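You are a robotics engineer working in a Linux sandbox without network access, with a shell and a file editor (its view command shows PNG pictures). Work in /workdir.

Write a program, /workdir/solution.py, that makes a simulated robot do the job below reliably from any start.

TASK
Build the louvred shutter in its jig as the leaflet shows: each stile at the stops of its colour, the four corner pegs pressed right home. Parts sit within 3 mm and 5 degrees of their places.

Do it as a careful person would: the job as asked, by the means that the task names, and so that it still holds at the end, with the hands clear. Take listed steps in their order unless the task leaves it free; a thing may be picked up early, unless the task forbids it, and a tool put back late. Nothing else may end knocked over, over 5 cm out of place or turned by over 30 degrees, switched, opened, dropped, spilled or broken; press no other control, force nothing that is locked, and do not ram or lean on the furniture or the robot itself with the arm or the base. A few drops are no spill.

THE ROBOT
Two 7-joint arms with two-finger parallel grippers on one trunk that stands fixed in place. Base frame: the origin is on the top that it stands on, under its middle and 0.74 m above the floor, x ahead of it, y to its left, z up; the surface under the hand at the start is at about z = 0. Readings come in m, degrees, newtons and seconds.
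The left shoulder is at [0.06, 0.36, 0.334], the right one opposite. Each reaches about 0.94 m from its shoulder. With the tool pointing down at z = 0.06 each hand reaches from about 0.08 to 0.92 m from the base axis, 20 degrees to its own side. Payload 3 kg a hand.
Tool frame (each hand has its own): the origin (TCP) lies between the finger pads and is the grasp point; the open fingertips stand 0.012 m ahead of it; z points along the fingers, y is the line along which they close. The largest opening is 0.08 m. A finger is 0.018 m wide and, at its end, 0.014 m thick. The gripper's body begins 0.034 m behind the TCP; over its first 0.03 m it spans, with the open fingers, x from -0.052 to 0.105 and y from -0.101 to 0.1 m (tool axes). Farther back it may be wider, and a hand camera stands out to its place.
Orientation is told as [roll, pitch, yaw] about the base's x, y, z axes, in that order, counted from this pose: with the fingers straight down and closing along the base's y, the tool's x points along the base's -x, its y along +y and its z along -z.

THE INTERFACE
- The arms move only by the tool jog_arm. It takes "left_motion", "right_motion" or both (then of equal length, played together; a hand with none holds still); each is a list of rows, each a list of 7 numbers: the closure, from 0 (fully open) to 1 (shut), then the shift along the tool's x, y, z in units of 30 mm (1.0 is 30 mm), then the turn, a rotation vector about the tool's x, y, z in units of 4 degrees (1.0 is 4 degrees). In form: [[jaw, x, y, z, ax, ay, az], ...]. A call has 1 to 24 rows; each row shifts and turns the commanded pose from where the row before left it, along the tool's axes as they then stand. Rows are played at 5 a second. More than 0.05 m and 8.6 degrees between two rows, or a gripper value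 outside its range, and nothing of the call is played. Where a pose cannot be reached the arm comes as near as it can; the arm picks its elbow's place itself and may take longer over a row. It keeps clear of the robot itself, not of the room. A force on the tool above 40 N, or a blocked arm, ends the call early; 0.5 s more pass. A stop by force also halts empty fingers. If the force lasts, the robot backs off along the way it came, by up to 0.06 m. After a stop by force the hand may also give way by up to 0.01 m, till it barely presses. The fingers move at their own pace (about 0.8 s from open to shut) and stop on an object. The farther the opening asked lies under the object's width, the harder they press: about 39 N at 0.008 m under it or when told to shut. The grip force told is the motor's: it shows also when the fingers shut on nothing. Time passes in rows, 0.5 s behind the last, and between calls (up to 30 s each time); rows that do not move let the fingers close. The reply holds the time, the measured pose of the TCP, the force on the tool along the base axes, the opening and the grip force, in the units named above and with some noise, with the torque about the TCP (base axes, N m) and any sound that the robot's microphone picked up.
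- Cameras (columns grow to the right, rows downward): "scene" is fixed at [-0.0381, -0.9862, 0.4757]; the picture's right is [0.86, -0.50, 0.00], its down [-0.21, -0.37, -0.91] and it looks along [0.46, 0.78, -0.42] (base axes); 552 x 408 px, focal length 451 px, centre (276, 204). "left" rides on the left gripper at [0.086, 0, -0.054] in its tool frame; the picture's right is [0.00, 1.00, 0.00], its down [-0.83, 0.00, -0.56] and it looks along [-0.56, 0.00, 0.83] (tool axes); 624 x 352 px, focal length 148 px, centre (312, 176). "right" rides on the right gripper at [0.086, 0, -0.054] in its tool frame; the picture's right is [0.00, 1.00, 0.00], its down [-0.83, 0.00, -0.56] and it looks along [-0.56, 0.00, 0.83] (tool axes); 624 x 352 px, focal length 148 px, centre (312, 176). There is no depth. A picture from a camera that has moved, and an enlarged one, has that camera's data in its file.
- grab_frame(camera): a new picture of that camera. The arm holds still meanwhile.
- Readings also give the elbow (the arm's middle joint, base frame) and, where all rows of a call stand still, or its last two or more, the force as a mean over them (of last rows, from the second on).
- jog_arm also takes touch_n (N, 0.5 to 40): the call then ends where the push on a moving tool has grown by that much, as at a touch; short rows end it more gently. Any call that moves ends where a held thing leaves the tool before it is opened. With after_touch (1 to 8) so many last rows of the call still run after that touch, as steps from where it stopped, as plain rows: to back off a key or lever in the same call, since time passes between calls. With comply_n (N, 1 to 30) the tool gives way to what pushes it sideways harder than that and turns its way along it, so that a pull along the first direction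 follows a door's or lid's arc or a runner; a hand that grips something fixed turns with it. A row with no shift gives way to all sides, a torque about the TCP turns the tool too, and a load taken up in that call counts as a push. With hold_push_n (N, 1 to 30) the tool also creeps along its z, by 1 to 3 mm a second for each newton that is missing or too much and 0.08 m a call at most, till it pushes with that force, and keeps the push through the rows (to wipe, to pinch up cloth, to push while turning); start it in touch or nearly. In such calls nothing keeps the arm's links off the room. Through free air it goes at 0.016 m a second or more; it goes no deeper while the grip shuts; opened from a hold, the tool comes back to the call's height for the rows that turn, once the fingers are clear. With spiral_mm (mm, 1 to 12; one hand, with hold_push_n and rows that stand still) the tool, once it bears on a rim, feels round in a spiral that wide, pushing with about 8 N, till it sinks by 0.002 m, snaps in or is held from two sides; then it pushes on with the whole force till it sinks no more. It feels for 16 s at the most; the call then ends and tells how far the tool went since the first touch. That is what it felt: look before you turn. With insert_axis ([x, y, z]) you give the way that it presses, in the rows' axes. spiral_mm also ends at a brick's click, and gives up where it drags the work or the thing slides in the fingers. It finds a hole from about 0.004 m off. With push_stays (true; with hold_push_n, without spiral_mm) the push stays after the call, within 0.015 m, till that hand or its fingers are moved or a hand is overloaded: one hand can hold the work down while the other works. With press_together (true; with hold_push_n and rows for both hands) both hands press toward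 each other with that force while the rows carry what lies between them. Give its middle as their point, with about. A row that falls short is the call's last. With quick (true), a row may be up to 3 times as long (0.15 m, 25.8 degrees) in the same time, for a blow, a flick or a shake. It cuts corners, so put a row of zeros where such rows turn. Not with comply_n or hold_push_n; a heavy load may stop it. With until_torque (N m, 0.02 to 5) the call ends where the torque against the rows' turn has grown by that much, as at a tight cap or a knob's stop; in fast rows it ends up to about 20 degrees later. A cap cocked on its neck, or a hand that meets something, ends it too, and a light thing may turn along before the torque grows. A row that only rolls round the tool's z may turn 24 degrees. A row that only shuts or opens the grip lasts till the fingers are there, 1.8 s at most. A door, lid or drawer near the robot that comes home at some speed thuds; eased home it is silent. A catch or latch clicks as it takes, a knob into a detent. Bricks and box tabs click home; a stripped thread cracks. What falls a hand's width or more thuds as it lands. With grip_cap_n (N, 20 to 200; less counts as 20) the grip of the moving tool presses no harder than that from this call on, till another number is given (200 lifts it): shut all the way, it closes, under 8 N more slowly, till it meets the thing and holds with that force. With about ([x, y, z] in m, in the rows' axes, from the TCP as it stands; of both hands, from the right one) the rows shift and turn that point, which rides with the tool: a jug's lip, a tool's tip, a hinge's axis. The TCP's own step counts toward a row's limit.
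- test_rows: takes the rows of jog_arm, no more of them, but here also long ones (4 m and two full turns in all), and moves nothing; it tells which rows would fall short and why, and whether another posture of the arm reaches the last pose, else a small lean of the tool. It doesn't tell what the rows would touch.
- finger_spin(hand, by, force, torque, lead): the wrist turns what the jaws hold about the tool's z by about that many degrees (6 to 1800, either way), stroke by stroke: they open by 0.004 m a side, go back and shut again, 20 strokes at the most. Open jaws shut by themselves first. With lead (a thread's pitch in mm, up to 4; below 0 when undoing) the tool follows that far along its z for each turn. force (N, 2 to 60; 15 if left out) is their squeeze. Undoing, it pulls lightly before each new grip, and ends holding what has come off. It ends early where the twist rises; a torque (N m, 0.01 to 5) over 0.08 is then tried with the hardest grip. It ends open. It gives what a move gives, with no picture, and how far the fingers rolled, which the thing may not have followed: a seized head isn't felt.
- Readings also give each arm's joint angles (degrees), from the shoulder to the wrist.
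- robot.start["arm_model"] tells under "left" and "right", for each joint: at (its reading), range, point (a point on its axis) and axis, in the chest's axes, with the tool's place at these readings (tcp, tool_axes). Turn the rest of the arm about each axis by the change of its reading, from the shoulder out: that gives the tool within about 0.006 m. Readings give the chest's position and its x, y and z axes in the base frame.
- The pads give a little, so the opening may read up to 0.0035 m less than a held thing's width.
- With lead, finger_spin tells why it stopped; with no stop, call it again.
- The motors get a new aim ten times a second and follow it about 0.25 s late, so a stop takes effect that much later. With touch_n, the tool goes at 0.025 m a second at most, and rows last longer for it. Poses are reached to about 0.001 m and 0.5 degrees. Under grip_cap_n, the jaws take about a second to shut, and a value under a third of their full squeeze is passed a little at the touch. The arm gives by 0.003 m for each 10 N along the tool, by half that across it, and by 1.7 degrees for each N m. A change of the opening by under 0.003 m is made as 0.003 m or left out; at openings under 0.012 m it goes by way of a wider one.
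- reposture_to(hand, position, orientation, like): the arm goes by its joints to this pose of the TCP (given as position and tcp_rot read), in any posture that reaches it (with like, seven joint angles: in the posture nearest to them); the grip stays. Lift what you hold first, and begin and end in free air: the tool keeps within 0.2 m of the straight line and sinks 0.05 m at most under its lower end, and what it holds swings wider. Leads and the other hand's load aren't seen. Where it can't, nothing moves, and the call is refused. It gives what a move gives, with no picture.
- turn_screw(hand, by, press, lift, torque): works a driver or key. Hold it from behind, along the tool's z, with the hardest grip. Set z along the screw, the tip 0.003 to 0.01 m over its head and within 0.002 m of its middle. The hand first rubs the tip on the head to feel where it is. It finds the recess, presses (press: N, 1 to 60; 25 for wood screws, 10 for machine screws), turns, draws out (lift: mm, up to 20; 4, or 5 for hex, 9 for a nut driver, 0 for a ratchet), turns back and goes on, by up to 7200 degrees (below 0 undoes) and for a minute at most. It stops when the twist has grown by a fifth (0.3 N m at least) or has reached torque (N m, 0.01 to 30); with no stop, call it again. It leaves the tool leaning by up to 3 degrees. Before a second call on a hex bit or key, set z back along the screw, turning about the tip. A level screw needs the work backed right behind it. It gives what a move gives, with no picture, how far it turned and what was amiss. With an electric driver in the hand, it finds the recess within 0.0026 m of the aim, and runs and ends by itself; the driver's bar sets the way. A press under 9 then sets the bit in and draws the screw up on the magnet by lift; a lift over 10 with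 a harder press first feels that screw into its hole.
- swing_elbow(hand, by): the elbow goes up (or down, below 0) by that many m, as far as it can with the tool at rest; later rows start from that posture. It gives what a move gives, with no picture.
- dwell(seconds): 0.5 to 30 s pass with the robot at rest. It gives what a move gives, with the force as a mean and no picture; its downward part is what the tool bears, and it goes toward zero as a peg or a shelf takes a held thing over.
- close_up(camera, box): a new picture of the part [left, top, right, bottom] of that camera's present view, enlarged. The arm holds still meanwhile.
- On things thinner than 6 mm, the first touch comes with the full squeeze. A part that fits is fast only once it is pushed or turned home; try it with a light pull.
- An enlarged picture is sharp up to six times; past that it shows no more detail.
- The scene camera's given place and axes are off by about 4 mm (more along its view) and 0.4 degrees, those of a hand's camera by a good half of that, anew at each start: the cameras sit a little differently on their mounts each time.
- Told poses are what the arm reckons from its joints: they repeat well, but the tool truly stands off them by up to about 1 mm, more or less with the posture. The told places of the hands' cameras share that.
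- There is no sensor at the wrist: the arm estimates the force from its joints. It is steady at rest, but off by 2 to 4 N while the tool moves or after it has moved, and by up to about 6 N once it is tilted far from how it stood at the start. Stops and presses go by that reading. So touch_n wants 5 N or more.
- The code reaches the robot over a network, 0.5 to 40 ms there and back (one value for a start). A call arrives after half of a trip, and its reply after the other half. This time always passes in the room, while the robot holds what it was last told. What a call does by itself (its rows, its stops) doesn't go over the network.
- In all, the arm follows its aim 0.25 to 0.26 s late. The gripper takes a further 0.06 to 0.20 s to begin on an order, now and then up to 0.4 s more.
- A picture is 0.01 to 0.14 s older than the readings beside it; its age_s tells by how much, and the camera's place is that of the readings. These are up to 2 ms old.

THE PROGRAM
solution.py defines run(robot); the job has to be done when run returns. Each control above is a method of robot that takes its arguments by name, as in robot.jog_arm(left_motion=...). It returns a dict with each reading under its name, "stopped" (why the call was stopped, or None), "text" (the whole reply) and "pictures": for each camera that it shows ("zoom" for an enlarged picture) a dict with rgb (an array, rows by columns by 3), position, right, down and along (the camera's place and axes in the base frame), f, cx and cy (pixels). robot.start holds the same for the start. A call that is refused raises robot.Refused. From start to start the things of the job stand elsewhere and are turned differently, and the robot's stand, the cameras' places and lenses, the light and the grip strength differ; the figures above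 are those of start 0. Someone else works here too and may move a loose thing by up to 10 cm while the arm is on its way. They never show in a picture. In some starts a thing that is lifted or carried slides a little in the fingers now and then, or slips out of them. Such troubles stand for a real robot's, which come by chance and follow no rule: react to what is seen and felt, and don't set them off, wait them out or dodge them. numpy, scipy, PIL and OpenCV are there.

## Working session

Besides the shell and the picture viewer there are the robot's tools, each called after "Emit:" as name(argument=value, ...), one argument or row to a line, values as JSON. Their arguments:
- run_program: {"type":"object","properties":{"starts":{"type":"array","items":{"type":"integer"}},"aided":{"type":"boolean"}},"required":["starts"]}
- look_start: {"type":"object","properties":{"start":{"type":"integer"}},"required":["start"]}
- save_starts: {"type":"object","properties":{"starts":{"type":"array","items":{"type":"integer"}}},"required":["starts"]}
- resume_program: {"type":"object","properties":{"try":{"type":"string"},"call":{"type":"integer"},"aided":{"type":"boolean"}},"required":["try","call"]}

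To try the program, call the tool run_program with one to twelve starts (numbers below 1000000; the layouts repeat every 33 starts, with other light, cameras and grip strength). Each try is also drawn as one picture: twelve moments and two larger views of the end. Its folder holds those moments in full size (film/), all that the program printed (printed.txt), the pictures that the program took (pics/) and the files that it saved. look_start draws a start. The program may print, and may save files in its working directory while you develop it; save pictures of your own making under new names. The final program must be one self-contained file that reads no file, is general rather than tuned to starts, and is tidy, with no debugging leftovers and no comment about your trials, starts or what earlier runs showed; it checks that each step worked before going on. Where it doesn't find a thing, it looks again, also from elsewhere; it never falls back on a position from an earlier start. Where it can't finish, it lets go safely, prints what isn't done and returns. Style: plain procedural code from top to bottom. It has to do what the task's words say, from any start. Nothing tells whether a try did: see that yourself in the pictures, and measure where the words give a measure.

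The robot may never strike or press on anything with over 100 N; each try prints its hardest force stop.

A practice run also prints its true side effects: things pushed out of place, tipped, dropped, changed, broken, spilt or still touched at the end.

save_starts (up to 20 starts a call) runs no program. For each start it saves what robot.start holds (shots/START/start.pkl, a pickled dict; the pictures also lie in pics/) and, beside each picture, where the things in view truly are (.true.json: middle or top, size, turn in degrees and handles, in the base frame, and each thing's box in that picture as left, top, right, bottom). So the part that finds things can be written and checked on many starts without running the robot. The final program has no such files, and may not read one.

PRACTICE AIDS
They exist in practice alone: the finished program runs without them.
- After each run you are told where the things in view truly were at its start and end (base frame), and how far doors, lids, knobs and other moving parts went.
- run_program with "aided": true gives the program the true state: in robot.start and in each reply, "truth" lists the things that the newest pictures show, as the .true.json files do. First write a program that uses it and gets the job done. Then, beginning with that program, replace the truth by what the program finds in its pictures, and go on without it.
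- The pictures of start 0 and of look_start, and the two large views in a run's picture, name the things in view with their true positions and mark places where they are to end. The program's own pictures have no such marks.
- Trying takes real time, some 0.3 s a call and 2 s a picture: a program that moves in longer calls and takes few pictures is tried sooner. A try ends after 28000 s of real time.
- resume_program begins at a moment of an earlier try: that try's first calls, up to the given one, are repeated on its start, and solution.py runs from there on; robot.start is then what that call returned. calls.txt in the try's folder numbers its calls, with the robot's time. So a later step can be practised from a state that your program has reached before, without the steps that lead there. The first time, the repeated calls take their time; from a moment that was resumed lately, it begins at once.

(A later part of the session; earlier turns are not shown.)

```bash
cd /workdir && cat src/50_planning.py src/60_finding.py
```

```text
# ---------------------------------------------------------------- keeping clear and within reach

def hand_points(opening):
    """Points on the outside of the fingers, the gripper, its camera and the wrist, in the tool's frame."""
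    half = opening / 2
    points = [(x, half + y, z) for y in (0.001, 0.0145) for x, z in ((0.006, 0.012), (0.009, 0.009), (0.009, -0.007))]
    points += [(0.011, half + 0.02, -0.018), (0.011, half + 0.026, -0.03)]
    points += [(0.016, y, -0.036) for y in np.linspace(0, 0.092, 9)]
    points += [(0.016, 0.098, -0.04), (0.018, 0.101, -0.047), (0.02, 0.101, -0.07), (0.02, 0.104, -0.12)]
    points = [(a * x, b * y, z) for x, y, z in points for a in (-1, 1) for b in (-1, 1)]
    points += [(x, y, z) for y in (-0.02, 0, 0.02)
               for x, z in ((-0.052, -0.046), (-0.052, -0.085), (0.074, -0.058), (0.09, -0.048), (0.107, -0.068))]
    points += [(radius * np.cos(a), radius * np.sin(a), z) for a in np.arange(8) * np.pi / 4
               for radius, z in ((0.09, -0.13), (0.06, -0.2), (0.06, -0.29))]
    return np.array(points)


def hand_solids(tool, opening):
    solids = gripper_solids(opening, 0)[1:]
    solids += [block((-0.021, -0.104, -0.12), (0.021, 0.104, -0.036)),
               block((-0.052, -0.02, -0.09), (0.107, 0.02, -0.046)),
               block((-0.075, -0.075, -0.3), (0.075, 0.075, -0.1))]
    return placed(solids, tool)


def giver_solids(part):
    """The hand that holds the part, if any does."""
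    if not part["hand"]:
        return []
    grip = inverse(part["held"])
    return hand_solids(part["pose"] @ grip, span(part, grip))


def solids_of(parts):
    return [solid for part in parts for solid in placed(MODELS[part["kind"]]["solids"], part["pose"])]


def surroundings(*without):
    return FIXED + solids_of(part for part in PARTS if not any(part is other for other in without))


def polar(hand, pose):
    """Radius, bearing and height of the tool about the shoulder, its unwrapped yaw, and its lean."""
    x, y, _ = pose[:3, 3] - SHOULDER[hand]
    bearing = np.degrees(np.arctan2(y, x))
    upright = pose @ DOWN
    yaw = np.degrees(np.arctan2(upright[1, 0] - upright[0, 1], upright[0, 0] + upright[1, 1]))
    middle = bearing - 45 * SIDE[hand]
    yaw = middle + (yaw - middle + 180) % 360 - 180
    lean = Rotation.from_matrix((turn("z", -yaw) @ upright)[:3, :3]).as_rotvec()
    return np.r_[np.hypot(x, y), bearing, pose[2, 3], yaw, lean]


def from_polar(hand, place):
    radius, bearing, z, yaw = place[:4]
    x, y = SHOULDER[hand][:2] + radius * np.array([np.cos(np.radians(bearing)), np.sin(np.radians(bearing))])
    return twist([x, y, z, 0, 0, np.radians(yaw)]) @ twist(np.r_[0, 0, 0, place[4:]]) @ DOWN


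def reachable(hand, pose):
    """Whether the arm takes this pose with its elbow up: not folded, not stretched, clear of the post between the arms."""
    inward = SHOULDER[hand] - apply(pose, (0, 0, -0.207))
    toward = inward * (1, 1, 0) - pose[:3, 2] * (pose[:2, 2] @ inward[:2])
    span = np.linalg.norm(inward - 0.088 * toward / np.linalg.norm(toward))
    _, bearing, _, yaw = polar(hand, pose)[:4]
    across = inward[1] * SIDE[hand]
    return 0.224 < span < 0.69 and abs(yaw - bearing + 45 * SIDE[hand]) < 152 and (across < 0.25 or -inward[0] > 0.23 * across)


def route(hand, start, goal, step, swing, rise, bulge, window):
    """A way round the shoulder: raised, bulged outward, swinging and turning within windows of its length."""
    first, last = polar(hand, start), polar(hand, goal)
    shares = np.linspace(0, 1, 61)
    places = first + shares[:, None] * (last - first)
    places[:, 3:] = first[3:] + ramp(shares, *window)[:, None] * (last - first)[3:]
    places[:, 1] = first[1] + ramp(shares, *swing) * (last - first)[1]
    places[:, 0] += bulge * np.sin(np.pi * shares)
    if rise is not None:
        places[:, 2] = max(first[2], last[2]) + rise
        places = np.vstack([first, places, last])
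    change = np.diff(places, axis=0)
    distance = np.linalg.norm(change[:, :3] * [1, np.radians(places[:, 0].max()), 1], axis=1)
    angle = np.hypot(change[:, 3], np.degrees(np.linalg.norm(change[:, 4:], axis=1)))
    rows = np.r_[0, np.cumsum(np.maximum(distance / step, angle / (190 * step)) + 1e-9)]
    return [from_polar(hand, [np.interp(share * rows[-1], rows, column) for column in places.T])
            for share in eased(rows[-1])]


def travel(robot, hand, goal, load=None):
    """Take the hand, and the part that it carries, to the goal by a free way. Gives why it failed, or None."""
    points, step = hand_points(max(JAWS[hand], NOW[hand + "_opening"])), 0.04
    if load:
        points, step = np.vstack([points, apply(load["held"], MODELS[load["kind"]]["hull"])]), 0.025
    solids = surroundings(load) + hand_solids(tool_pose(OTHER[hand]), NOW[OTHER[hand] + "_opening"])
    wanted = min([0.012] + [clearance(apply(pose, points), solids) - 0.001 for pose in (AIM[hand], goal)])
    best, room = None, min(0.002, wanted)
    windows = ((0, 1), (0, 0.6), (0.4, 1))
    for manner in itertools.product(windows, (None, 0, 0.03, 0.08, 0.16), (0, 0.04, -0.05, 0.08, -0.11), windows):
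        poses = route(hand, AIM[hand], goal, step, *manner)
        gap = clearance(np.vstack([apply(pose, points) for pose in poses]), solids)
        if gap >= room and all(reachable(hand, pose) for pose in poses[2:-2]):
            best, room = poses, gap
            if gap >= wanted:
                break
    if best is None:
        return "no free way"
    return play(robot, hand, best + [goal] * 2)


def unwind(robot, hand):
    """Turn the upper arm back, in free air, once it has wound itself up."""
    if abs(NOW[hand + "_joint angles"][2]) > 30 and not travel(robot, hand, pointing((0.4, 0.36 * SIDE[hand], 0.2), 0, 15)):
        angles = np.multiply(NOW[hand + "_joint angles"], (0, 0, 0, 1, 0, 1, 0))
        with contextlib.suppress(robot.Refused):
            note(robot.reposture_to(hand=hand, position=NOW[hand + "_position"], orientation=NOW[hand + "_tcp_rot"],
                                    like=angles.tolist()))
        AIM[hand] = tool_pose(hand)


def park(robot, hand):
    goal = pointing((0.42, 0.52 * SIDE[hand], 0.32), 0, 15)
    if apart(AIM[hand], goal)[0] > 0.02:
        unwind(robot, hand)
        travel(robot, hand, goal)


def make_room(robot, hand):
    if not holds(OTHER[hand]):
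        park(robot, OTHER[hand])


def approach(robot, hand, goal, opening):
    """Bring the empty hand to the goal, with the other one out of the way. Tells whether it got there."""
    make_room(robot, hand)
    unwind(robot, hand)
    JAWS[hand] = opening
    return not travel(robot, hand, goal)


def viewpoints(hand, target, distance, yaws, pitches):
    """Those poses, with the hand's camera that far from the target and aimed at it, that are free and within reach."""
    poses = [pointing((0, 0, 0), yaw, pitch) for yaw in yaws for pitch in pitches]
    poses = [shift(*(target - apply(pose @ LENS[hand]["mount"], (0, 0, distance)))) @ pose for pose in poses]
    return [pose for pose in poses
            if reachable(hand, pose) and clearance(apply(pose, hand_points(WIDE)), surroundings()) > 0.025]


def look_from(robot, hand, target, distance, yaw=0.0, pitch=34.0):
    """Point the hand's camera at the target from that far, at about that pitch. Tells whether it got there."""
    make_room(robot, hand)
    poses = viewpoints(hand, target, distance, [yaw], np.arange(pitch, -12, -6))
    return bool(poses) and not travel(robot, hand, poses[0])


def look_round(robot, hand, points, distance):
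    """Pictures of these points from three sides that lie far apart."""
    def spanned(poses):
        a, b, c = [(pose @ LENS[hand]["mount"])[:3, 3] for pose in poses]
        return np.linalg.norm(np.cross(b - a, c - a))

    make_room(robot, hand)
    unwind(robot, hand)
    poses = viewpoints(hand, np.mean(points, 0), distance, range(-120, 121, 30), (6, 20, 34, 50))
    return [picture(robot, hand, points) for pose in max(itertools.combinations(poses, 3), key=spanned, default=poses)
            if not travel(robot, hand, pose)]


def middle_of(kind):
    return shift(z=MODELS[kind]["size"][2] / 2)


def between_pads(part):
    """The pose that the pads will give the part, rolled upright about its upper edge, and the way to lift it."""
    if part["hand"]:
        return part["pose"], part["pose"][:3, 2]
    height = np.abs(MODELS[part["kind"]]["size"] @ part["lie"][:3, 2])
    top = part["pose"] @ middle_of(part["kind"]) @ part["lie"] @ shift(z=max(0.0, height / 2 - 0.004))
    roll, pitch, yaw = Rotation.from_matrix(top[:3, :3]).as_euler("xyz", degrees=True)
    level = shift(*top[:3, 3]) @ turn("xyz", (np.clip(roll, -15, 15) * (abs(roll) > 8), pitch * part["fallen"], yaw))
    return level @ inverse(top) @ part["pose"], level[:3, 2]


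def meetings(hand, kind, grip):
    """Poses in which this hand can hold out a part that it has taken by its side, with its top toward the other hand."""
    poses, slant = [], np.eye(4)
    for top in (1, -1) if MODELS[kind]["period"] == 180 else (1,):
        rotation, _ = Rotation.align_vectors([(0, SIDE[hand], 1), (0, -SIDE[hand], 1)], [-grip[:3, 2], (0, 0, top)])
        slant[:3, :3] = rotation.as_matrix()
        poses += [shift(0.38, 0, 0.2) @ turn("z", swing) @ turn("y", 20) @ slant @ inverse(middle_of(kind))
                  for swing in (0, -30, 30)]
    return poses


def held_out(part, hand, pose, tool):
    """The part, in this pose and in that hand, as the other hand finds it: with its top free."""
    part = dict(part, hand=hand, **topmost(part["kind"], pose, [UPRIGHT]))
    return dict(part, held=inverse(tool) @ part["pose"])


def choose_grip(part, seat):
    """The hand, the tool's pose in the part's frame and the part's turn in its seat; None if nothing fits.

    For a part that lies on its side, the pose in which it is to be handed over stands for the turn.
    """
    kind, tipped = part["kind"], part["lie"] is not UPRIGHT
    height, offsets = (SIDE_GRIPS if tipped else GRIPS)[kind]
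    frame = middle_of(kind) @ part["lie"] if tipped else UPRIGHT
    yaws = range(0, 360, 30) if kind == "peg" and not tipped else (0, 180)
    pose, up = between_pads(part)
    options = []
    for hand, offset, yaw, pitch in itertools.product(SIDE, offsets, yaws, (0, 6, 12, 18, 22, 26, 30, -6, -12, -17)):
        grip = frame @ pointing((offset, 0, height + 0.004 * np.sin(np.radians(abs(pitch)))), yaw, pitch)
        taking = pose @ grip
        if hand == part["hand"] or not all(reachable(hand, shift(*(up * rise)) @ taking) for rise in (0, 0.04, 0.08)):
            continue
        for way in meetings(hand, kind, grip) if tipped else MODELS[kind]["turns"]:
            giving = way @ grip if tipped else entry(kind, JIG[hand] @ seat) @ way @ grip
            if all(reachable(hand, shift(z=rise) @ giving) for rise in (0, 0.06)):
                rolls = [abs(place[3] - place[1] + 30 * SIDE[hand]) for place in (polar(hand, taking), polar(hand, giving))]
                cost = (abs(offset) / 0.02 + max(pitch / 15, -pitch / 6) + (rolls[0] + 1.5 * rolls[1]) / 120
                        + 10 * polar(hand, taking)[0] + (3 * abs(way[0, 2] + giving[0, 2]) if tipped else 40 * abs(way[1, 2])))
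                options.append((cost, hand, grip, way, taking, giving))
    solids, best, room = surroundings(part) + RACKS, None, -0.002
    beside = giver_solids(part)
    for _, hand, grip, way, taking, giving in sorted(options, key=lambda option: option[0]):
        gap = min(clearance(np.vstack([apply(tool, hand_points(span(part, grip) + spare)) + rise * np.array(away)
                                       for rise in (0.001, 0.012, 0.024)]), near)
                  for tool, spare, away, near in ((taking, 0.012, up, solids + beside), (giving, 0.007, (0, 0, 1), solids)))
        if gap < room + 0.0003 or blocked(taking):
            continue
        if not tipped or choose_grip(held_out(part, hand, way, giving), seat):
            best, room = (hand, grip, way), gap
            if gap > (0.015 if beside else 0.002):
                break
    return best


def blocked(tool):
    """Whether a grip in about this pose has already failed."""
    return any(np.less(apart(tool, other), (0.008, 8)).all() for other in BLOCKED)


def span(part, grip):
    return np.linalg.norm(grip[:3, 1] * MODELS[part["kind"]]["size"])


def choose_pinch(part):
    """Any way to get hold of a fallen part: the hand, the tool's pose, the way up and the opening; or None.

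    The pads turn what lies aslant between them into line; a peg may also be held by its ends.
    """
    kind, solids = part["kind"], surroundings(part) + RACKS
    size = np.abs(MODELS[kind]["size"] @ part["lie"][:3, :3])
    if kind == "peg":
        ways = [(abs(slant - 90) / 40 + 100 * abs(x), turn("z", slant) @ shift(x))
                for slant in range(0, 180, 10) for x in (0, -0.005, 0.005)]
    else:
        ways = [(abs(roll) / 20 + 4 * abs(share), turn("x", roll) @ shift(share * size[0]))
                for roll in range(-75, 76, 15) for share in (0, -0.15, 0.15, -0.3, 0.3, -0.43, 0.43)]
    options = []
    for (cost, way), yaw, pitch, hand in itertools.product(ways, (0, 180), (0, 8, 16, 26, -8, -20), SIDE):
        frame = part["pose"] @ middle_of(kind) @ part["lie"] @ way
        tool, up = frame @ pointing((0, 0, 0.01), yaw, pitch), frame[:3, 2]
        opening = size @ np.abs(way[:3, 1]) + 0.012
        if all(reachable(hand, shift(*up * rise) @ tool) for rise in (0, 0.08)) and not blocked(tool):
            points = np.vstack([apply(tool, hand_points(opening)) + rise * up for rise in (0.002, 0.014, 0.026)])
            gap = min(clearance(points, solids), 0.005)
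            if min(gap, points[:, 2].min()) > -0.001:
                options.append((cost + abs(pitch) / 30 - 500 * gap, hand, tool, up, opening))
    return min(options, key=lambda option: option[0])[1:] if options else None


def sliding_way(part, seat):
    """The shortest row of poses through which the part can be slid to where a hand can take it, or None."""
    start = shift(*(part["pose"] @ middle_of(part["kind"]))[:3, 3]) @ turn("z", heading(part["pose"] @ part["lie"]))
    own = inverse(start) @ part["pose"]
    rim = apply(shift(z=0.004) @ own, MODELS[part["kind"]]["hull"])
    solids = [solid for solid in surroundings(part) + RACKS if clearance(start[None, :3, 3], [solid]) < 0.3]
    room = min(0.0, clearance(apply(start, rim), solids)) - 0.0005
    steps = [shift(x) @ turn("z", angle) for angle in (0, -4, 4) for x in (0.012, -0.012)] + [shift(y=y) for y in (0.006, -0.006)]
    ways, seen, tried = [[start]], set(), set()
    for way in itertools.islice(ways, 4000):
        for pose in [way[-1] @ step for step in steps]:
            place = np.array([pose[0, 3] / 0.006, pose[1, 3] / 0.006, heading(pose) / 8])
            cell, patch = tuple(place.round()), tuple((place / 4).round())
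            if cell in seen or abs(pose[1, 3]) > 0.58 or clearance(apply(pose, rim), solids) < room:
                continue
            seen.add(cell)
            ways.append(way + [pose])
            if patch not in tried and all(choose_grip(dict(part, pose=end @ own), seat) for end in ways[-1][-3::2]):
                return ways[-1]
            tried.add(patch)
    return None


def entry(kind, seat):
    """Where a part is let go: a slat steeply in the mouths of its grooves, anything else in its seat."""
    if kind != "slat":
        return seat
    return seat @ shift(z=GROOVE_LENGTH - 0.0055) @ turn("x", SLAT_TILT - GROOVE_SLANT) @ shift(z=-0.003)


# ---------------------------------------------------------------- finding things

def hull_of(part):
    return apply(part["pose"], MODELS[part["kind"]]["hull"])


def find_jig(robot):
    for target in ((0.37, 0.0), (0.45, 0.15), (0.45, -0.15)):
        if look_from(robot, "left", (*target, 0), 0.42):
            views = [picture(robot, "left")]
            for pose, _ in scan(views, MODELS["jig"], (0.15, 0.6, -0.3, 0.3), range(-45, 46, 2), 0.003, 2):
                pose, backing = fit(views, MODELS["jig"], pose, (0.02, 0.02, 0.005, 0.3, 0.3, 5), (0.01, 0.006, 0.004))
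                if backing > 0.6:
                    return pose
    return None


def find_leaflet(robot, jig):
    for aside in (0.0, 0.15, -0.15):
        if look_from(robot, "left", apply(jig, (0.2, aside, 0.05)), 0.36, pitch=10):
            views = [picture(robot, "left")]
            for pose, score in scan(views, MODELS["leaflet"], (0.3, 0.8, -0.4, 0.4), range(-30, 31, 2), 0.003, 1):
                pose, _ = fit(views, MODELS["leaflet"], pose, ON_TOP, (0.008, 0.004, 0.003), surroundings())
                if score > 0.4:
                    return pose
    return None


def calibrate(robot, hand, guess):
    """Fit the camera's place on its mount, and the jig's pose, to pictures of the jig from all round."""
    model, views, x = MODELS["jig"], [], np.zeros(12)
    spread = np.r_[0.01, 0.01, 0.001, 0.001, 0.001, 0.05, [0.003] * 3, [0.005] * 3]

    def relative(x, view):
        return inverse(view["told"] @ twist(x[6:])) @ guess @ twist(x[:6])

    for distance, yaw, pitch in ((0.33, 0, 38), (0.24, 70, 0), (0.27, 165, 15), (0.24, 90, 38), (0.24, 0, 0)):
        if not look_from(robot, hand, guess[:3, 3], distance, -yaw * SIDE[hand], pitch):
            continue
        views += [picture(robot, hand, apply(guess, corners((-0.135, y), (0.135, 0), STOPS))) for y in (-0.19, 0.19)]
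        for reach in (0.008, 0.004, 0.002, 0.001):
            matches = [match_edges(view, model, guess @ twist(x[:6]), [], reach) for view in views]
            matches = [match for match in matches if match]
            x = adjust(matches, relative, x, spread, reach)
            MOUNT[hand], JIG[hand] = twist(x[6:]), guess @ twist(x[:6])
    return len(views) >= 6 and support(matches, JIG[hand]) > 0.55


def missing(kind):
    return sum(name == kind for name, _ in SEATS) - sum(part["kind"] == kind for part in PARTS)


def model_of(part):
    return MODELS["flat slat" if part["kind"] == "slat" and part["lie"] is not UPRIGHT else part["kind"]]


def new_part(kind, pose):
    return dict(kind=kind, pose=pose, lie=UPRIGHT, fallen=False, hand=None, seat=None)


def spot(robot, hand, kinds, area):
    """Note the parts of these kinds that the hand's camera sees and that aren't known yet."""
    wide = picture(robot, hand, corners(area[::2], area[1::2], 0.02))
    for kind in kinds:
        model, thin = MODELS[kind], kind in ("slat", "peg")
        if not missing(kind):
            continue
        yaws = np.arange(0, model["period"], 1.0 if thin else 2.5)
        for pose, score in scan([wide], model, area, yaws, 0.0015 if thin else 0.003, 10, model.get("level", 0.0)):
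            part = new_part(kind, pose)
            if score < (0.5 if thin else 0.3) or not missing(kind) or taken(part):
                continue
            views = [picture(robot, hand, hull_of(part))]
            reaches = (0.003, 0.002, 0.001) if thin else (0.008, 0.004, 0.002, 0.001)
            part["pose"], backing = fit(views, model, pose, ON_TOP, reaches, screens(part))
            if backing > 0.55 and in_sight(views[0], hull_of(part), []).mean() > 0.8 and not taken(part):
                PARTS.append(part)


def topmost(kind, pose, lies):
    """Of the poses that look alike and of these sides, the two that face upward most."""
    alike, lie = max(itertools.product(MODELS[kind]["alike"], lies), key=lambda pair: (pose @ pair[0] @ pair[1])[2, 2])
    return dict(pose=pose @ middle_of(kind) @ alike @ inverse(middle_of(kind)), lie=lie)


def fallen_part(kind, pose):
    lies = [UPRIGHT, turn("y", 90)] if kind == "peg" else [UPRIGHT, turn("x", 90), turn("x", -90)]
    return dict(new_part(kind, pose), fallen=True, **topmost(kind, pose, lies))


def strays(views, colour, area):
    """Clouds of points, the largest first, that show this colour from all sides though no known part explains it."""
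    grid = np.moveaxis(np.mgrid[area[0]:area[1]:0.003, area[2]:area[3]:0.003, 0.002:0.12:0.003], 0, 3)
    coloured = np.array([sample(colour_map(view, colour), project(view, grid).reshape(len(grid), -1, 2)).ravel() > 0
                         for view in views])
    likely = coloured.sum(0) >= 2
    points, votes = grid.reshape(-1, 3)[likely], 0
    similar = solids_of(part for part in PARTS if MODELS[part["kind"]]["colour"] == colour)
    for view, matching in zip(views, coloured[:, likely]):
        eye = camera(view)[:3, 3]
        explained = hidden(2 * points - eye, eye, [solid + (0, 0, 0, 0.002) for solid in similar])
        votes = votes + in_sight(view, points, surroundings()) * np.where(matching, np.where(explained, 0.5, 1), -2)
    likely[likely] = votes >= 2
    labels, _ = ndimage.label(likely.reshape(grid.shape[:3]), np.ones((3, 3, 3)))
    sizes = np.bincount(labels.ravel())
    return [grid[labels == label] for label in np.argsort(-sizes) if label and sizes[label] > 15]


def fallen_guesses(views, kind, area):
    """Poses in which a part of this kind may lie: as it was laid out, or along any stray streak of its colour."""
    model, length = MODELS[kind], max(MODELS[kind]["size"])
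    laid_out = scan(views, model, area, range(0, model["period"], 2), 0.002, 8, model.get("level", 0.0))
    guesses = [pose for pose, _ in laid_out if not taken(new_part(kind, pose))][:2]
    streaks = []
    for cloud in strays(views, model["colour"], np.add(area, np.multiply(length / 2, (-1, 1, -1, 1)))):
        middle = cloud.mean(0)
        axis = np.linalg.eigh(np.cov(cloud.T))[1][:, -1]
        low, high = np.percentile((cloud - middle) @ axis, (0.5, 99.5))
        pose = shift(*middle) @ turn("yz", np.degrees([-np.arcsin(axis[2]), np.arctan2(axis[1], axis[0])]))
        places = [(low + high) / 2] if high - low > 0.95 * length else [low + length / 2, high - length / 2]
        if 0.4 * length < high - low < 1.4 * length:
            streaks.append([pose @ shift(x, 0, z) for x in places for z in (0, -0.008)])
    along = (turn("y", 90) if kind == "peg" else UPRIGHT) @ inverse(middle_of(kind))
    ends = (0,) if model["period"] == 180 else (0, 180)
    return guesses + [pose @ turn("xz", angles) @ along
                      for poses in streaks[:3] for pose in poses for angles in itertools.product(model["rolls"], ends)]


def rests(part):
    """Whether the part lies on the bench or on something known, rather than under the bench or in mid air."""
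    lowest = hull_of(part)[:, 2].min()
    return lowest > -0.004 and min(lowest, clearance(hull_of(part), surroundings() + RACKS)) < 0.01


def best_fit(views, kind, guesses, reaches):
    """The part as it fits the pictures best, in a place that is free, and its support."""
    fits = [fit(views, model_of(fallen_part(kind, guess)), guess, (0.02, 0.02, 0.02, 20, 20, 20), reaches, surroundings())
            for guess in guesses]
    parts = [(fallen_part(kind, pose), backing) for pose, backing in fits]
    return max([item for item in parts if not taken(item[0]) and rests(item[0])], key=lambda item: item[1], default=(None, 0.0))


def spot_fallen(robot, hand, kind, x, y):
    """Look round this place for a part that may lie on its side, aslant or on top of other things."""
    area, reach = (x - 0.14, x + 0.14, y - 0.14, y + 0.14), max(MODELS[kind]["size"]) / 4
    views = look_round(robot, hand, corners(area[::2], area[1::2], 0.02, -reach), 0.33)
    if len(views) < 2:
        return
    part, backing = best_fit(views, kind, fallen_guesses(views, kind, area), (0.008, 0.005, 0.003, 0.0015))
    if backing > 0.3:
        near = look_round(robot, hand, np.vstack([hull_of(part) + margin for margin in (-0.012, 0.012)]), 0.2 + reach)
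        ends = [part["lie"] @ turn("z", angle) @ inverse(part["lie"]) for angle in (0, 180)]
        guesses = [shift(z=z) @ pose @ middle_of(kind) @ end @ inverse(middle_of(kind))
                   for end in ends for pose in (part["pose"], between_pads(part)[0]) for z in (0, -0.003, 0.003)]
        part, backing = best_fit((near + views)[:4], kind, guesses, (0.003, 0.0015, 0.001, 0.0007))
        if backing > 0.45:
            PARTS.append(part)


def racked(part):
    return "holder" in MODELS[part["kind"]] and part["lie"] is UPRIGHT


def screens(part):
    """What may hide the part: the things round it, and the holder in which a slat or peg stands."""
    holder = [block((-1, -1, 0), (1, 1, HOLDERS))] if racked(part) and not part["fallen"] else []
    return surroundings(part) + holder + giver_solids(part)


def taken(part):
    """Whether a known thing already fills the part's place."""
    core = [(x, 0, z) for x in (-0.3, -0.1, 0.1, 0.3) for z in (0.06, 0.5, 0.9)]
    return clearance(apply(part["pose"], np.multiply(core, MODELS[part["kind"]]["size"])), surroundings()) < 0


def survey(robot, stations):
    for hand, x, y in stations:
        kinds = [kind for kind in GRIPS if missing(kind)]
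        if kinds and look_from(robot, hand, (x + 0.04, y, 0), 0.4):
            spot(robot, hand, kinds, (x - 0.2, x + 0.2, y - 0.27, y + 0.27))


def search(robot, part):
    """Forget where the part and its loose neighbours were, and look for them: near by first, then everywhere."""
    x, y, _ = part["pose"][:3, 3]
    PARTS[:] = [other for other in PARTS if other is not part]
    hand = "left" if y > 0.1 else "right"
    JAWS.update(left=WIDE, right=WIDE)
    if part["fallen"] or racked(part):
        spot_fallen(robot, hand, part["kind"], x, y)
    if missing(part["kind"]):
        PARTS[:] = [other for other in PARTS if other["seat"] is not None or apart(other["pose"], part["pose"])[0] > 0.12]
        survey(robot, [(hand, x, y), (hand, x + 0.08, y - 0.1 * SIDE[hand])] + STATIONS)


def comb(robot, kind):
    """Look all over the bench for a missing part, however it may lie. Tells whether one turned up."""
    count = missing(kind)
    survey(robot, STATIONS)
    for hand, x, y in sorted(STATIONS, key=lambda station: station[0] == "left"):
        if missing(kind) == count > 0:
            spot_fallen(robot, hand, kind, x, y)
    return missing(kind) < count


def find_everything(robot):
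    for hand in SIDE:
        SHOULDER[hand] = np.add(NOW["chest position"], robot.start["arm_model"][hand]["point"][0])
        column = block((-0.2, -0.075, 0), (0.075, 0.075, 0.42))
        cut = block((-0.2, -0.2, 0), (0.075, 0.075, 0.42))
        FIXED.extend(placed([np.vstack([column, placed([cut], turn("z", -45))[0]])], shift(*SHOULDER[hand][:2])))
        move(robot, hand, shift(z=max(0.0, 0.34 - AIM[hand][2, 3])) @ AIM[hand])
    FIXED.append(block((BENCH_DEPTH, -2, 0), (2, 2, 2)))
    jig = find_jig(robot)
    if jig is None:
        return "the jig wasn't found"
    leaflet = find_leaflet(robot, jig)
    if leaflet is not None:
        FIXED.extend(placed(MODELS["leaflet"]["solids"], leaflet))
    for hand in SIDE:
        if not calibrate(robot, hand, jig):
            return "the jig couldn't be measured"
        if hand == "left":
            FIXED.extend(placed(MODELS["jig"]["solids"], JIG[hand]))
        survey(robot, [station for station in STATIONS[:5] if station[0] == hand])
    survey(robot, STATIONS[5:])
    for part in PARTS:
        RACKS.extend(placed(MODELS[part["kind"]].get("holder", []), part["pose"]))
        HOMES.extend((part["kind"], part["pose"] @ turn("z", angle)) for angle in (0, 180))
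    return None
```

```bash
cd /workdir && cat src/70_job.py
```

```text
# ---------------------------------------------------------------- the job

def pictures_of(robot, hand, part):
    """Pictures of the part and a margin round it: of each half by itself, if it is long."""
    hull = np.vstack([MODELS[part["kind"]]["hull"] + (x, 0, 0) for x in (-0.014, 0.014)])
    if part["kind"] == "peg":
        return [picture(robot, hand, apply(part["pose"], np.vstack([hull, hull[:, (1, 0, 2)]])), 5)]
    middle = apply(inverse(part["pose"]), tool_pose(hand)[:3, 3])[0].clip(-0.06, 0.06)
    return [picture(robot, hand, apply(part["pose"], hull[side * (hull[:, 0] - middle) > 0.015])) for side in (-1, 1)]


def track(views, part, spread, solids, pivots=(0,), slides=(0, -1, 1, -2, 2), needed=0.45):
    """Fit the part anew, also pivoted in the pads or further along its length. Tells whether it was recognised."""
    model, tool, best = model_of(part), views[0]["tool"], (None, 0.0)
    reaches = (0.005, 0.003, 0.0015, 0.0007)
    searches = [reaches, (0.02, 0.014, 0.009) + reaches]
    if part["kind"] in ("slat", "peg"):
        searches = [(0.0025, 0.0015, 0.0007, 0.0005)]
    for pivot, along, reaches in itertools.product(pivots, slides, searches):
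        if best[1] > (0.6 if pivot else 0.7):
            break
        guess = tool @ turn("y", pivot) @ inverse(tool) @ part["pose"] @ shift(along * 1.5 * searches[0][0])
        best = max(best, fit(views, model, guess, spread, reaches, solids), key=lambda item: item[1])
    if best[1] > needed:
        part["pose"] = best[0]
    return best[1] > needed


def grasp(robot, hand, goal, up, flat):
    """Lower the open fingers to the goal, for a flat thing till they touch, and shut them. Tells whether they hold."""
    if move(robot, hand, shift(*up * 0.021) @ goal, 0.005, touch_n=12):
        return False
    settle(robot, hand, shift(*up * 0.021) @ goal, 2)
    if flat:
        move(robot, hand, shift(*up * -0.003) @ goal, 0.0015, touch_n=6)
    else:
        move(robot, hand, goal, 0.005, touch_n=12)
    if apart(tool_pose(hand), goal)[0] < 0.004:
        set_jaws(robot, hand, 0.0)
    return holds(hand)


def pick(robot, hand, part, grip):
    """Take the part from where it lies, or from the other hand, and lift it. Tells whether the hand holds it."""
    SPAN[hand] = span(part, grip)
    pose, up = between_pads(part)
    above = shift(*up * max(0.035, 0.07 - (pose @ grip)[2, 3])) @ pose @ grip
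    if not approach(robot, hand, above, SPAN[hand] + 0.012):
        BLOCKED.append(pose @ grip)
        return False
    thin = part["kind"] in ("slat", "peg")
    spread = (0.005, 0.005, 0.0002, 3, 3, 2) if thin and not part["fallen"] else (0.01, 0.01, 0.0005, 0.2, 0.2, 3)
    views = pictures_of(robot, hand, part)
    if not track(views, part, turned_spread(spread, part["lie"]), screens(part), needed=0.2 if part["hand"] else 0.45):
        return False
    pose, up = between_pads(part)
    if not grasp(robot, hand, pose @ grip, up, thin and part["lie"] is not UPRIGHT):
        BLOCKED.append(pose @ grip)
        return False
    giver, part["hand"], part["held"] = part["hand"], hand, inverse(tool_pose(hand)) @ pose
    part["held"][1, 3] -= (part["held"] @ middle_of(part["kind"]))[1, 3]
    if giver:
        let_go(robot, giver)
    move(robot, hand, shift(*up * (0.05 if part["fallen"] else 0.05 - pose[2, 3])) @ AIM[hand], 0.008)
    part["pose"] = tool_pose(hand) @ part["held"]
    make_room(robot, hand)
    return holds(hand)


def turned_spread(spread, axes):
    """A spread that is given along other axes, which stand so in the model's frame."""
    return (np.reshape(spread, (2, 3)) @ np.abs(axes[:3, :3].T)).ravel()


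def sight_load(robot, hand, part, pushed=False):
    """Measure how the part sits in the fingers; gives the pictures, or None.

    The height and slope of a slat hardly show from above, so they are sought only after it has been pushed.
    """
    part["pose"] = tool_pose(hand) @ part["held"]
    views = pictures_of(robot, hand, part)
    spread, guesses = turned_spread((0.01, 0.001, 0.005, 0.5, 5, 0.5), part["lie"]), dict(pivots=(0, -5, 5, -10, 10))
    if part["kind"] == "peg":
        spread = (0.004, 0.004, 0.005, 5, 5, 0)
    elif model_of(part) is MODELS["slat"]:
        spread, guesses = spread if pushed else (0.01, 0.001, 0.0002, 0.5, 0.1, 0.5), dict(slides=(0,))
    if not holds(hand) or not track(views, part, spread, surroundings(part), **guesses):
        return None
    part["held"] = inverse(tool_pose(hand)) @ part["pose"]
    return views


def true_seat(hand, kind, seat, views):
    """The seat in the base frame: for a slat or a peg, as the pictures show its grooves or its hole."""
    seat = JIG[hand] @ seat
    if kind not in HOSTS:
        outward = (seat[:3, 3] - JIG[hand][:3, 3]) * (1, 1, 0)
        return shift(*(outward / np.linalg.norm(outward) * 0.0003)) @ seat
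    marks = []
    for host in PARTS:
        if host["seat"] is not None and host["kind"] in HOSTS[kind]:
            model, nominal = MODELS[host["kind"]], JIG[hand] @ SEATS[host["seat"]][1]
            along, across, _ = apply(inverse(nominal), seat[:3, 3])
            if abs(across) < 0.15:
                pose, backing = fit(views, model, nominal, (0.001, 0.001, 0.0005, 0.1, 0.05, 0.1),
                                    (0.0015, 0.001, 0.0005), surroundings(host))
                marks.append([apply(p, (along, 0, model["size"][2])) for p in (nominal, pose if backing > 0.4 else nominal)])
    before, after = np.array(marks).transpose(1, 0, 2)
    spin = np.cross(before[-1] - before[0], after[-1] - after[0]) / 0.194 ** 2
    return nudged(seat, np.r_[(after - before).mean(0), spin])


def feel_round(robot, hand, part, pressed):
    """Rub the lightly pressed part to all sides. Gives the sideways shift that frees it from what it met."""
    def feel(*places):
        play(robot, hand, [pressed @ shift(*place) @ inverse(part["held"]) for place in places for _ in range(2)])
        return (inverse(pressed) @ tool_pose(hand) @ part["held"])[:3, 3]

    free = np.zeros(3)
    for axis, stroke in enumerate(0.002 * np.eye(3)[:2]):
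        high, low = feel(free + stroke, free - stroke, free + stroke)[axis], feel(free - stroke)[axis]
        free[axis] = np.median([0, low + 0.0005, high - 0.0005]) if high - low > 0.001 else (low + high) / 2
    feel(free)
    return shift(*free)


def lower(robot, hand, part, goal, depth, enough):
    """Feed the part along the goal's z, feeling round where it catches. Tells whether it came within enough."""
    shorts = [1.0, 1.0]
    for _ in range(7):
        move(robot, hand, goal @ shift(z=depth) @ inverse(part["held"]), 0.003, touch_n=8)
        shorts.append((inverse(goal) @ tool_pose(hand) @ part["held"])[2, 3])
        if shorts[-1] < enough or shorts[-1] > shorts[-3] - 0.001 or not holds(hand):
            break
        goal = goal @ feel_round(robot, hand, part, goal @ shift(z=shorts[-1] - 0.0015))
    return shorts[-1] < enough and holds(hand)


def touch_off(robot, hand, start, direction):
    """Edge the tool from the start in this direction till it moves no further. Gives how far it came."""
    came = [-1.0]
    for asked in np.arange(INSET + PLAY, 0.0068, 0.0007):
        play(robot, hand, [shift(*direction * asked) @ start] * 3)
        came.append((tool_pose(hand)[:3, 3] - start[:3, 3]) @ direction)
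        if came[-1] < min(came[-2] + 0.0003, asked - 0.0014):
            break
    return came[-1]


def dip_in(robot, hand, part, goal, outward):
    """Dip one end of a stile or rail between the stops, feel for its stop and level it there. Gives the goal as felt.

    A stile goes in a little inward of its seat and feels for the stops at its side just above the jig's floor.
    """
    length, run_in, stile = MODELS[part["kind"]]["size"][0], FEEDS[part["kind"]][0], "stile" in part["kind"]
    dip = run_in - 0.0015 - length * np.sin(np.radians(DIP_TILT))

    def tool(end, along, height, tilt):
        heel = shift(end * length / 2, 0, 0.056 - run_in)
        return (shift(*-outward * INSET * stile) @ shift(z=height) @ goal @ shift(end * (along - INSET))
                @ heel @ turn("y", end * tilt) @ inverse(part["held"] @ heel))

    end = 1 if reachable(hand, tool(1, 0, dip, DIP_TILT)) else -1
    settle(robot, hand, tool(end, 0, run_in, DIP_TILT), 1)
    if move(robot, hand, tool(end, 0, dip, DIP_TILT), 0.003, touch_n=8):
        return goal
    stop = touch_off(robot, hand, AIM[hand], end * goal[:3, 0])
    move(robot, hand, tool(end, stop + 0.0002, dip, 0), 0.002, touch_n=8)
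    settle(robot, hand, tool(end, stop - PLAY, dip, 0), 2)
    felt = goal @ shift(end * (stop - PLAY - INSET))
    if stile and not move(robot, hand, tool(end, stop - PLAY, 0.009, 0), 0.003, touch_n=8):
        felt = shift(*outward * (touch_off(robot, hand, AIM[hand], outward) - INSET - 0.0002)) @ felt
        move(robot, hand, shift(z=0.009) @ felt @ inverse(part["held"]))
    return felt


def place(robot, hand, part, seat, way):
    """Carry the held part to its seat and feed it in. Tells whether it got there."""
    kind = part["kind"]
    run_in, depth, enough = FEEDS[kind]
    goal = entry(kind, JIG[hand] @ seat) @ way
    hover = shift(z=run_in + (0.015 if kind in HOSTS else 0.035))
    if travel(robot, hand, goal @ hover @ inverse(part["held"]), part):
        return False
    for pushed in (False, True, True):
        views = sight_load(robot, hand, part, pushed)
        if not views and holds(hand) and not travel(robot, hand, shift(*AIM[hand][:2, 0] * -0.025) @ AIM[hand], part):
            views = sight_load(robot, hand, part, pushed)
        if not views:
            return False
        goal = entry(kind, true_seat(hand, kind, seat, views)) @ way
        outward = np.sign(seat[0, 3]) * JIG[hand][:3, 0]
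        if "stile" in kind or kind == "rail":
            goal = dip_in(robot, hand, part, goal, outward)
        else:
            settle(robot, hand, goal @ shift(z=run_in) @ inverse(part["held"]))
        if lower(robot, hand, part, goal, depth, enough):
            if "stile" in kind:
                move(robot, hand, shift(*outward * 0.0012) @ AIM[hand])
            let_go(robot, hand)
            return True
        move(robot, hand, goal @ hover @ inverse(part["held"]), 0.004)
    return False


def let_go(robot, hand):
    if not JAWS[hand]:
        set_jaws(robot, hand, min(WIDE, max(0.013, NOW[hand + "_opening"] + 0.007)))
    move(robot, hand, AIM[hand] @ shift(z=-0.04), 0.008)


def put_down(robot, hand, part, homes=()):
    """Set the held part down in one of these poses if it is free, else where there is most room."""
    def merit(pose, bonus):
        room = clearance(apply(pose, points), surroundings(part))
        return reachable(hand, pose @ grip) and reachable(hand, shift(z=0.08) @ pose @ grip), room + bonus * (room > 0.002)

    model, grip = MODELS[part["kind"]], inverse(part["held"])
    points = np.vstack([model["hull"], apply(grip, hand_points(NOW[hand + "_opening"] + 0.007))])
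    ahead, _, down = part["held"][:3, np.argmax(model["size"])]
    level = pointing((0, 0, 0), 0, np.sign(ahead) * np.degrees(np.arcsin(np.clip(down, -0.5, 0.5)))) @ part["held"]
    level[:3, 3] -= (level @ middle_of(part["kind"]))[:3, 3]
    spots = [(shift(x, y * SIDE[hand], 0.02) @ level, 0) for x in (0.48, 0.58) for y in (0.28, 0.42)]
    spot, _ = max(spots + [(home, 1) for home in homes], key=lambda option: merit(*option))
    if not travel(robot, hand, shift(z=0.08) @ spot @ grip, part):
        settle(robot, hand, AIM[hand], 2)
    if NOW[hand + "_opening"] > 0.002:
        move(robot, hand, shift(z=0.012 - AIM[hand][2, 3]) @ AIM[hand], 0.003, touch_n=8)


def press_peg(robot, hand, seat):
    """Press the peg with the shut fingers, firmly and straight. Tells whether it sank to its full depth."""
    top = apply(JIG[hand] @ seat, (0, 0, 0.06))
    poses = [pointing(top, polar(hand, shift(*top))[1], pitch) @ shift(z=-0.012) for pitch in (0, 6, 12)]
    home = next((pose for pose in poses if reachable(hand, shift(z=0.04) @ pose)), poses[-1])
    if not approach(robot, hand, shift(z=0.04) @ home, 0.0):
        return False
    settle(robot, hand, shift(z=0.025) @ home, 1)
    idle = np.array(NOW[hand + "_force"])
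    if move(robot, hand, shift(z=-0.005) @ home, 0.002, touch_n=8):
        for _ in range(16):
            push = NOW[hand + "_force"] - idle
            height = tool_pose(hand)[2, 3] - home[2, 3]
            if push[2] > (27 if height < 0.0015 else 34) or height < -0.003:
                break
            step = np.r_[0.00007 * push[:2], -np.clip((31 - push[2]) * 0.0003, 0.001, 0.003)]
            if play(robot, hand, [shift(*(step * share)) @ AIM[hand] for share in (0.5, 1, 1, 1)]):
                break
    height = tool_pose(hand)[2, 3] - home[2, 3]
    move(robot, hand, shift(z=0.04) @ home, 0.008)
    return -0.003 < height < 0.0018


def sits(robot, hand, part, seat):
    """Look at the part in the jig and tell whether it is in its seat."""
    kind, nominal = part["kind"], JIG[hand] @ seat
    middle = (0, 0, MODELS[kind]["size"][2] / 2)
    model, spread = ("louvre", (0, 0, 0.005, 0, 3, 0)) if kind == "slat" else (kind, (0.003, 0.003, 0.005, 2, 2, 2))
    JAWS[hand] = WIDE
    for yaw, pitch in ((0, 34), (50, 22), (-30, 22), (90, 34)):
        part["pose"] = nominal
        if look_from(robot, hand, apply(nominal, middle), 0.2, -yaw * SIDE[hand], pitch):
            views = pictures_of(robot, hand, part)
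            goal = true_seat(hand, kind, seat, views)
            pose, backing = fit(views, MODELS[model], goal, spread, (0.003, 0.0015, 0.0007), surroundings(part))
            distance, angle = apart(pose @ shift(*middle), goal @ shift(*middle))
            if backing > 0.5 and distance < 0.0028 and angle < 2.5:
                return True
    return False


def slide(robot, part, seat):
    """Draw a part that no hand can take to a freer place, with the shut fingertips pressed onto it."""
    way, solids = sliding_way(part, seat) or [], surroundings(part) + RACKS
    length, _, height = np.abs(MODELS[part["kind"]]["size"] @ part["lie"][:3, :3])
    best = (None, None, [])
    for pitch, offset, yaw, hand in itertools.product((0, 15, 30, 40), (0, -0.3, 0.3, -0.42, 0.42), range(0, 360, 30), SIDE):
        touch = pointing((offset * length, 0, height / 2 + 0.005 * np.sin(np.radians(pitch))), yaw, pitch) @ shift(z=-0.012)
        poses = list(itertools.takewhile(
            lambda pose: reachable(hand, pose) and reachable(hand, shift(z=0.06) @ pose)
            and clearance(apply(pose, hand_points(0)), solids) > 0.003, (pose @ touch for pose in way)))
        best = max(best, (hand, touch, poses), key=lambda option: len(option[2]))
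    hand, touch, poses = best
    if len(poses) < 2 or not approach(robot, hand, shift(z=0.06) @ poses[0], 0.0):
        return False
    settle(robot, hand, AIM[hand], 2)
    if move(robot, hand, shift(z=-0.006) @ poses[0], 0.003, touch_n=6):
        push = shift(z=AIM[hand][2, 3] - poses[0][2, 3] - 0.0035)
        play(robot, hand, [push @ pose for pose in poses[:1] * 2 + poses + poses[-1:] * 2], touch_n=25)
        part["pose"] = tool_pose(hand) @ inverse(way[0] @ touch) @ part["pose"]
    move(robot, hand, shift(z=0.06) @ AIM[hand], 0.008)
    part["fallen"] = True
    search(robot, part)
    return True


def fish_out(robot, part):
    """Pinch a part that lies awkwardly in any way that fits, and lay it down where there is room."""
    choice = choose_pinch(part)
    if not choice:
        return False
    hand, tool, up, opening = choice
    BLOCKED.append(tool)
    if approach(robot, hand, shift(*up * 0.07) @ tool, opening):
        grasp(robot, hand, tool, up, True)
        stuck = move(robot, hand, shift(*up * 0.08) @ tool, 0.005, touch_n=15)
        if not stuck and not JAWS[hand] and NOW[hand + "_opening"] > 0.002:
            part["held"] = inverse(tool) @ part["pose"]
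            put_down(robot, hand, part)
            part["pose"] = tool_pose(hand) @ part["held"]
        let_go(robot, hand)
        search(robot, part)
    return True


def set_free(robot, part, seat):
    """Try to move a part that can't be taken as it lies. Tells whether there was a way to try."""
    if part["fallen"] and fish_out(robot, part):
        return True
    return part["kind"] != "peg" and not racked(part) and slide(robot, part, seat)


def bring(robot, part, seat, choice):
    """Take the part to its seat, from hand to hand if it lies on its side. After a mishap both hands let go."""
    hand, grip, way = choice
    held = pick(robot, hand, part, grip)
    by_top = part["lie"] is UPRIGHT
    if held and not by_top:
        held = not travel(robot, hand, way @ grip, part) and sight_load(robot, hand, part)
        part.update(held_out(part, hand, tool_pose(hand) @ part["held"], tool_pose(hand)))
        choice = held and choose_grip(part, seat)
        hand, grip, way = choice or (hand, grip, way)
        held = by_top = choice and pick(robot, hand, part, grip)
    if held and place(robot, hand, part, seat, way):
        part.update(hand=None, fallen=True, pose=JIG[hand] @ seat)
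        return hand
    if hand != part["hand"]:
        let_go(robot, hand)
    if part["hand"]:
        hand = part["hand"]
        if holds(hand):
            put_down(robot, hand, part, [pose for kind, pose in HOMES if kind == part["kind"] and by_top])
        part.update(hand=None, fallen=True, pose=tool_pose(hand) @ part["held"])
        let_go(robot, hand)
    return None


def install(robot, number):
    """Bring a part to this seat, beginning anew after each mishap. Tells whether it sits there."""
    kind, seat = SEATS[number]
    BLOCKED.clear()
    for _ in range(16):
        loose = sorted((part for part in PARTS if part["kind"] == kind and part["seat"] is None),
                       key=lambda part: (not part["fallen"], apart(part["pose"], JIG["left"])[0]))
        choices = ((part, choose_grip(part, seat)) for part in loose)
        part, choice = next((pair for pair in choices if pair[1]), (None, None))
        if part is None:
            if not any(set_free(robot, part, seat) for part in loose):
                if not (BLOCKED or comb(robot, kind)):
                    return False
                BLOCKED.clear()
            continue
        lost = missing(kind)
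        hand = bring(robot, part, seat, choice)
        if hand and (any(press_peg(robot, hand, seat) for _ in range(3)) if kind == "peg" else sits(robot, hand, part, seat)):
            part["seat"] = number
            return True
        search(robot, part)
        if hand and missing(kind) > lost and not comb(robot, kind):
            return False
    return False


def run(robot):
    wake(robot)
    trouble, done = find_everything(robot), 0
    while not trouble and done < len(SEATS):
        if install(robot, done):
            done += 1
        else:
            trouble = f"a {SEATS[done][0]} couldn't be brought into its seat"
    for hand in SIDE:
        park(robot, hand)
    if trouble:
        print(f"Not done: {trouble}. Still to go in:", ", ".join(kind for kind, _ in SEATS[done:]))
    else:
        print("The shutter is built.")
```

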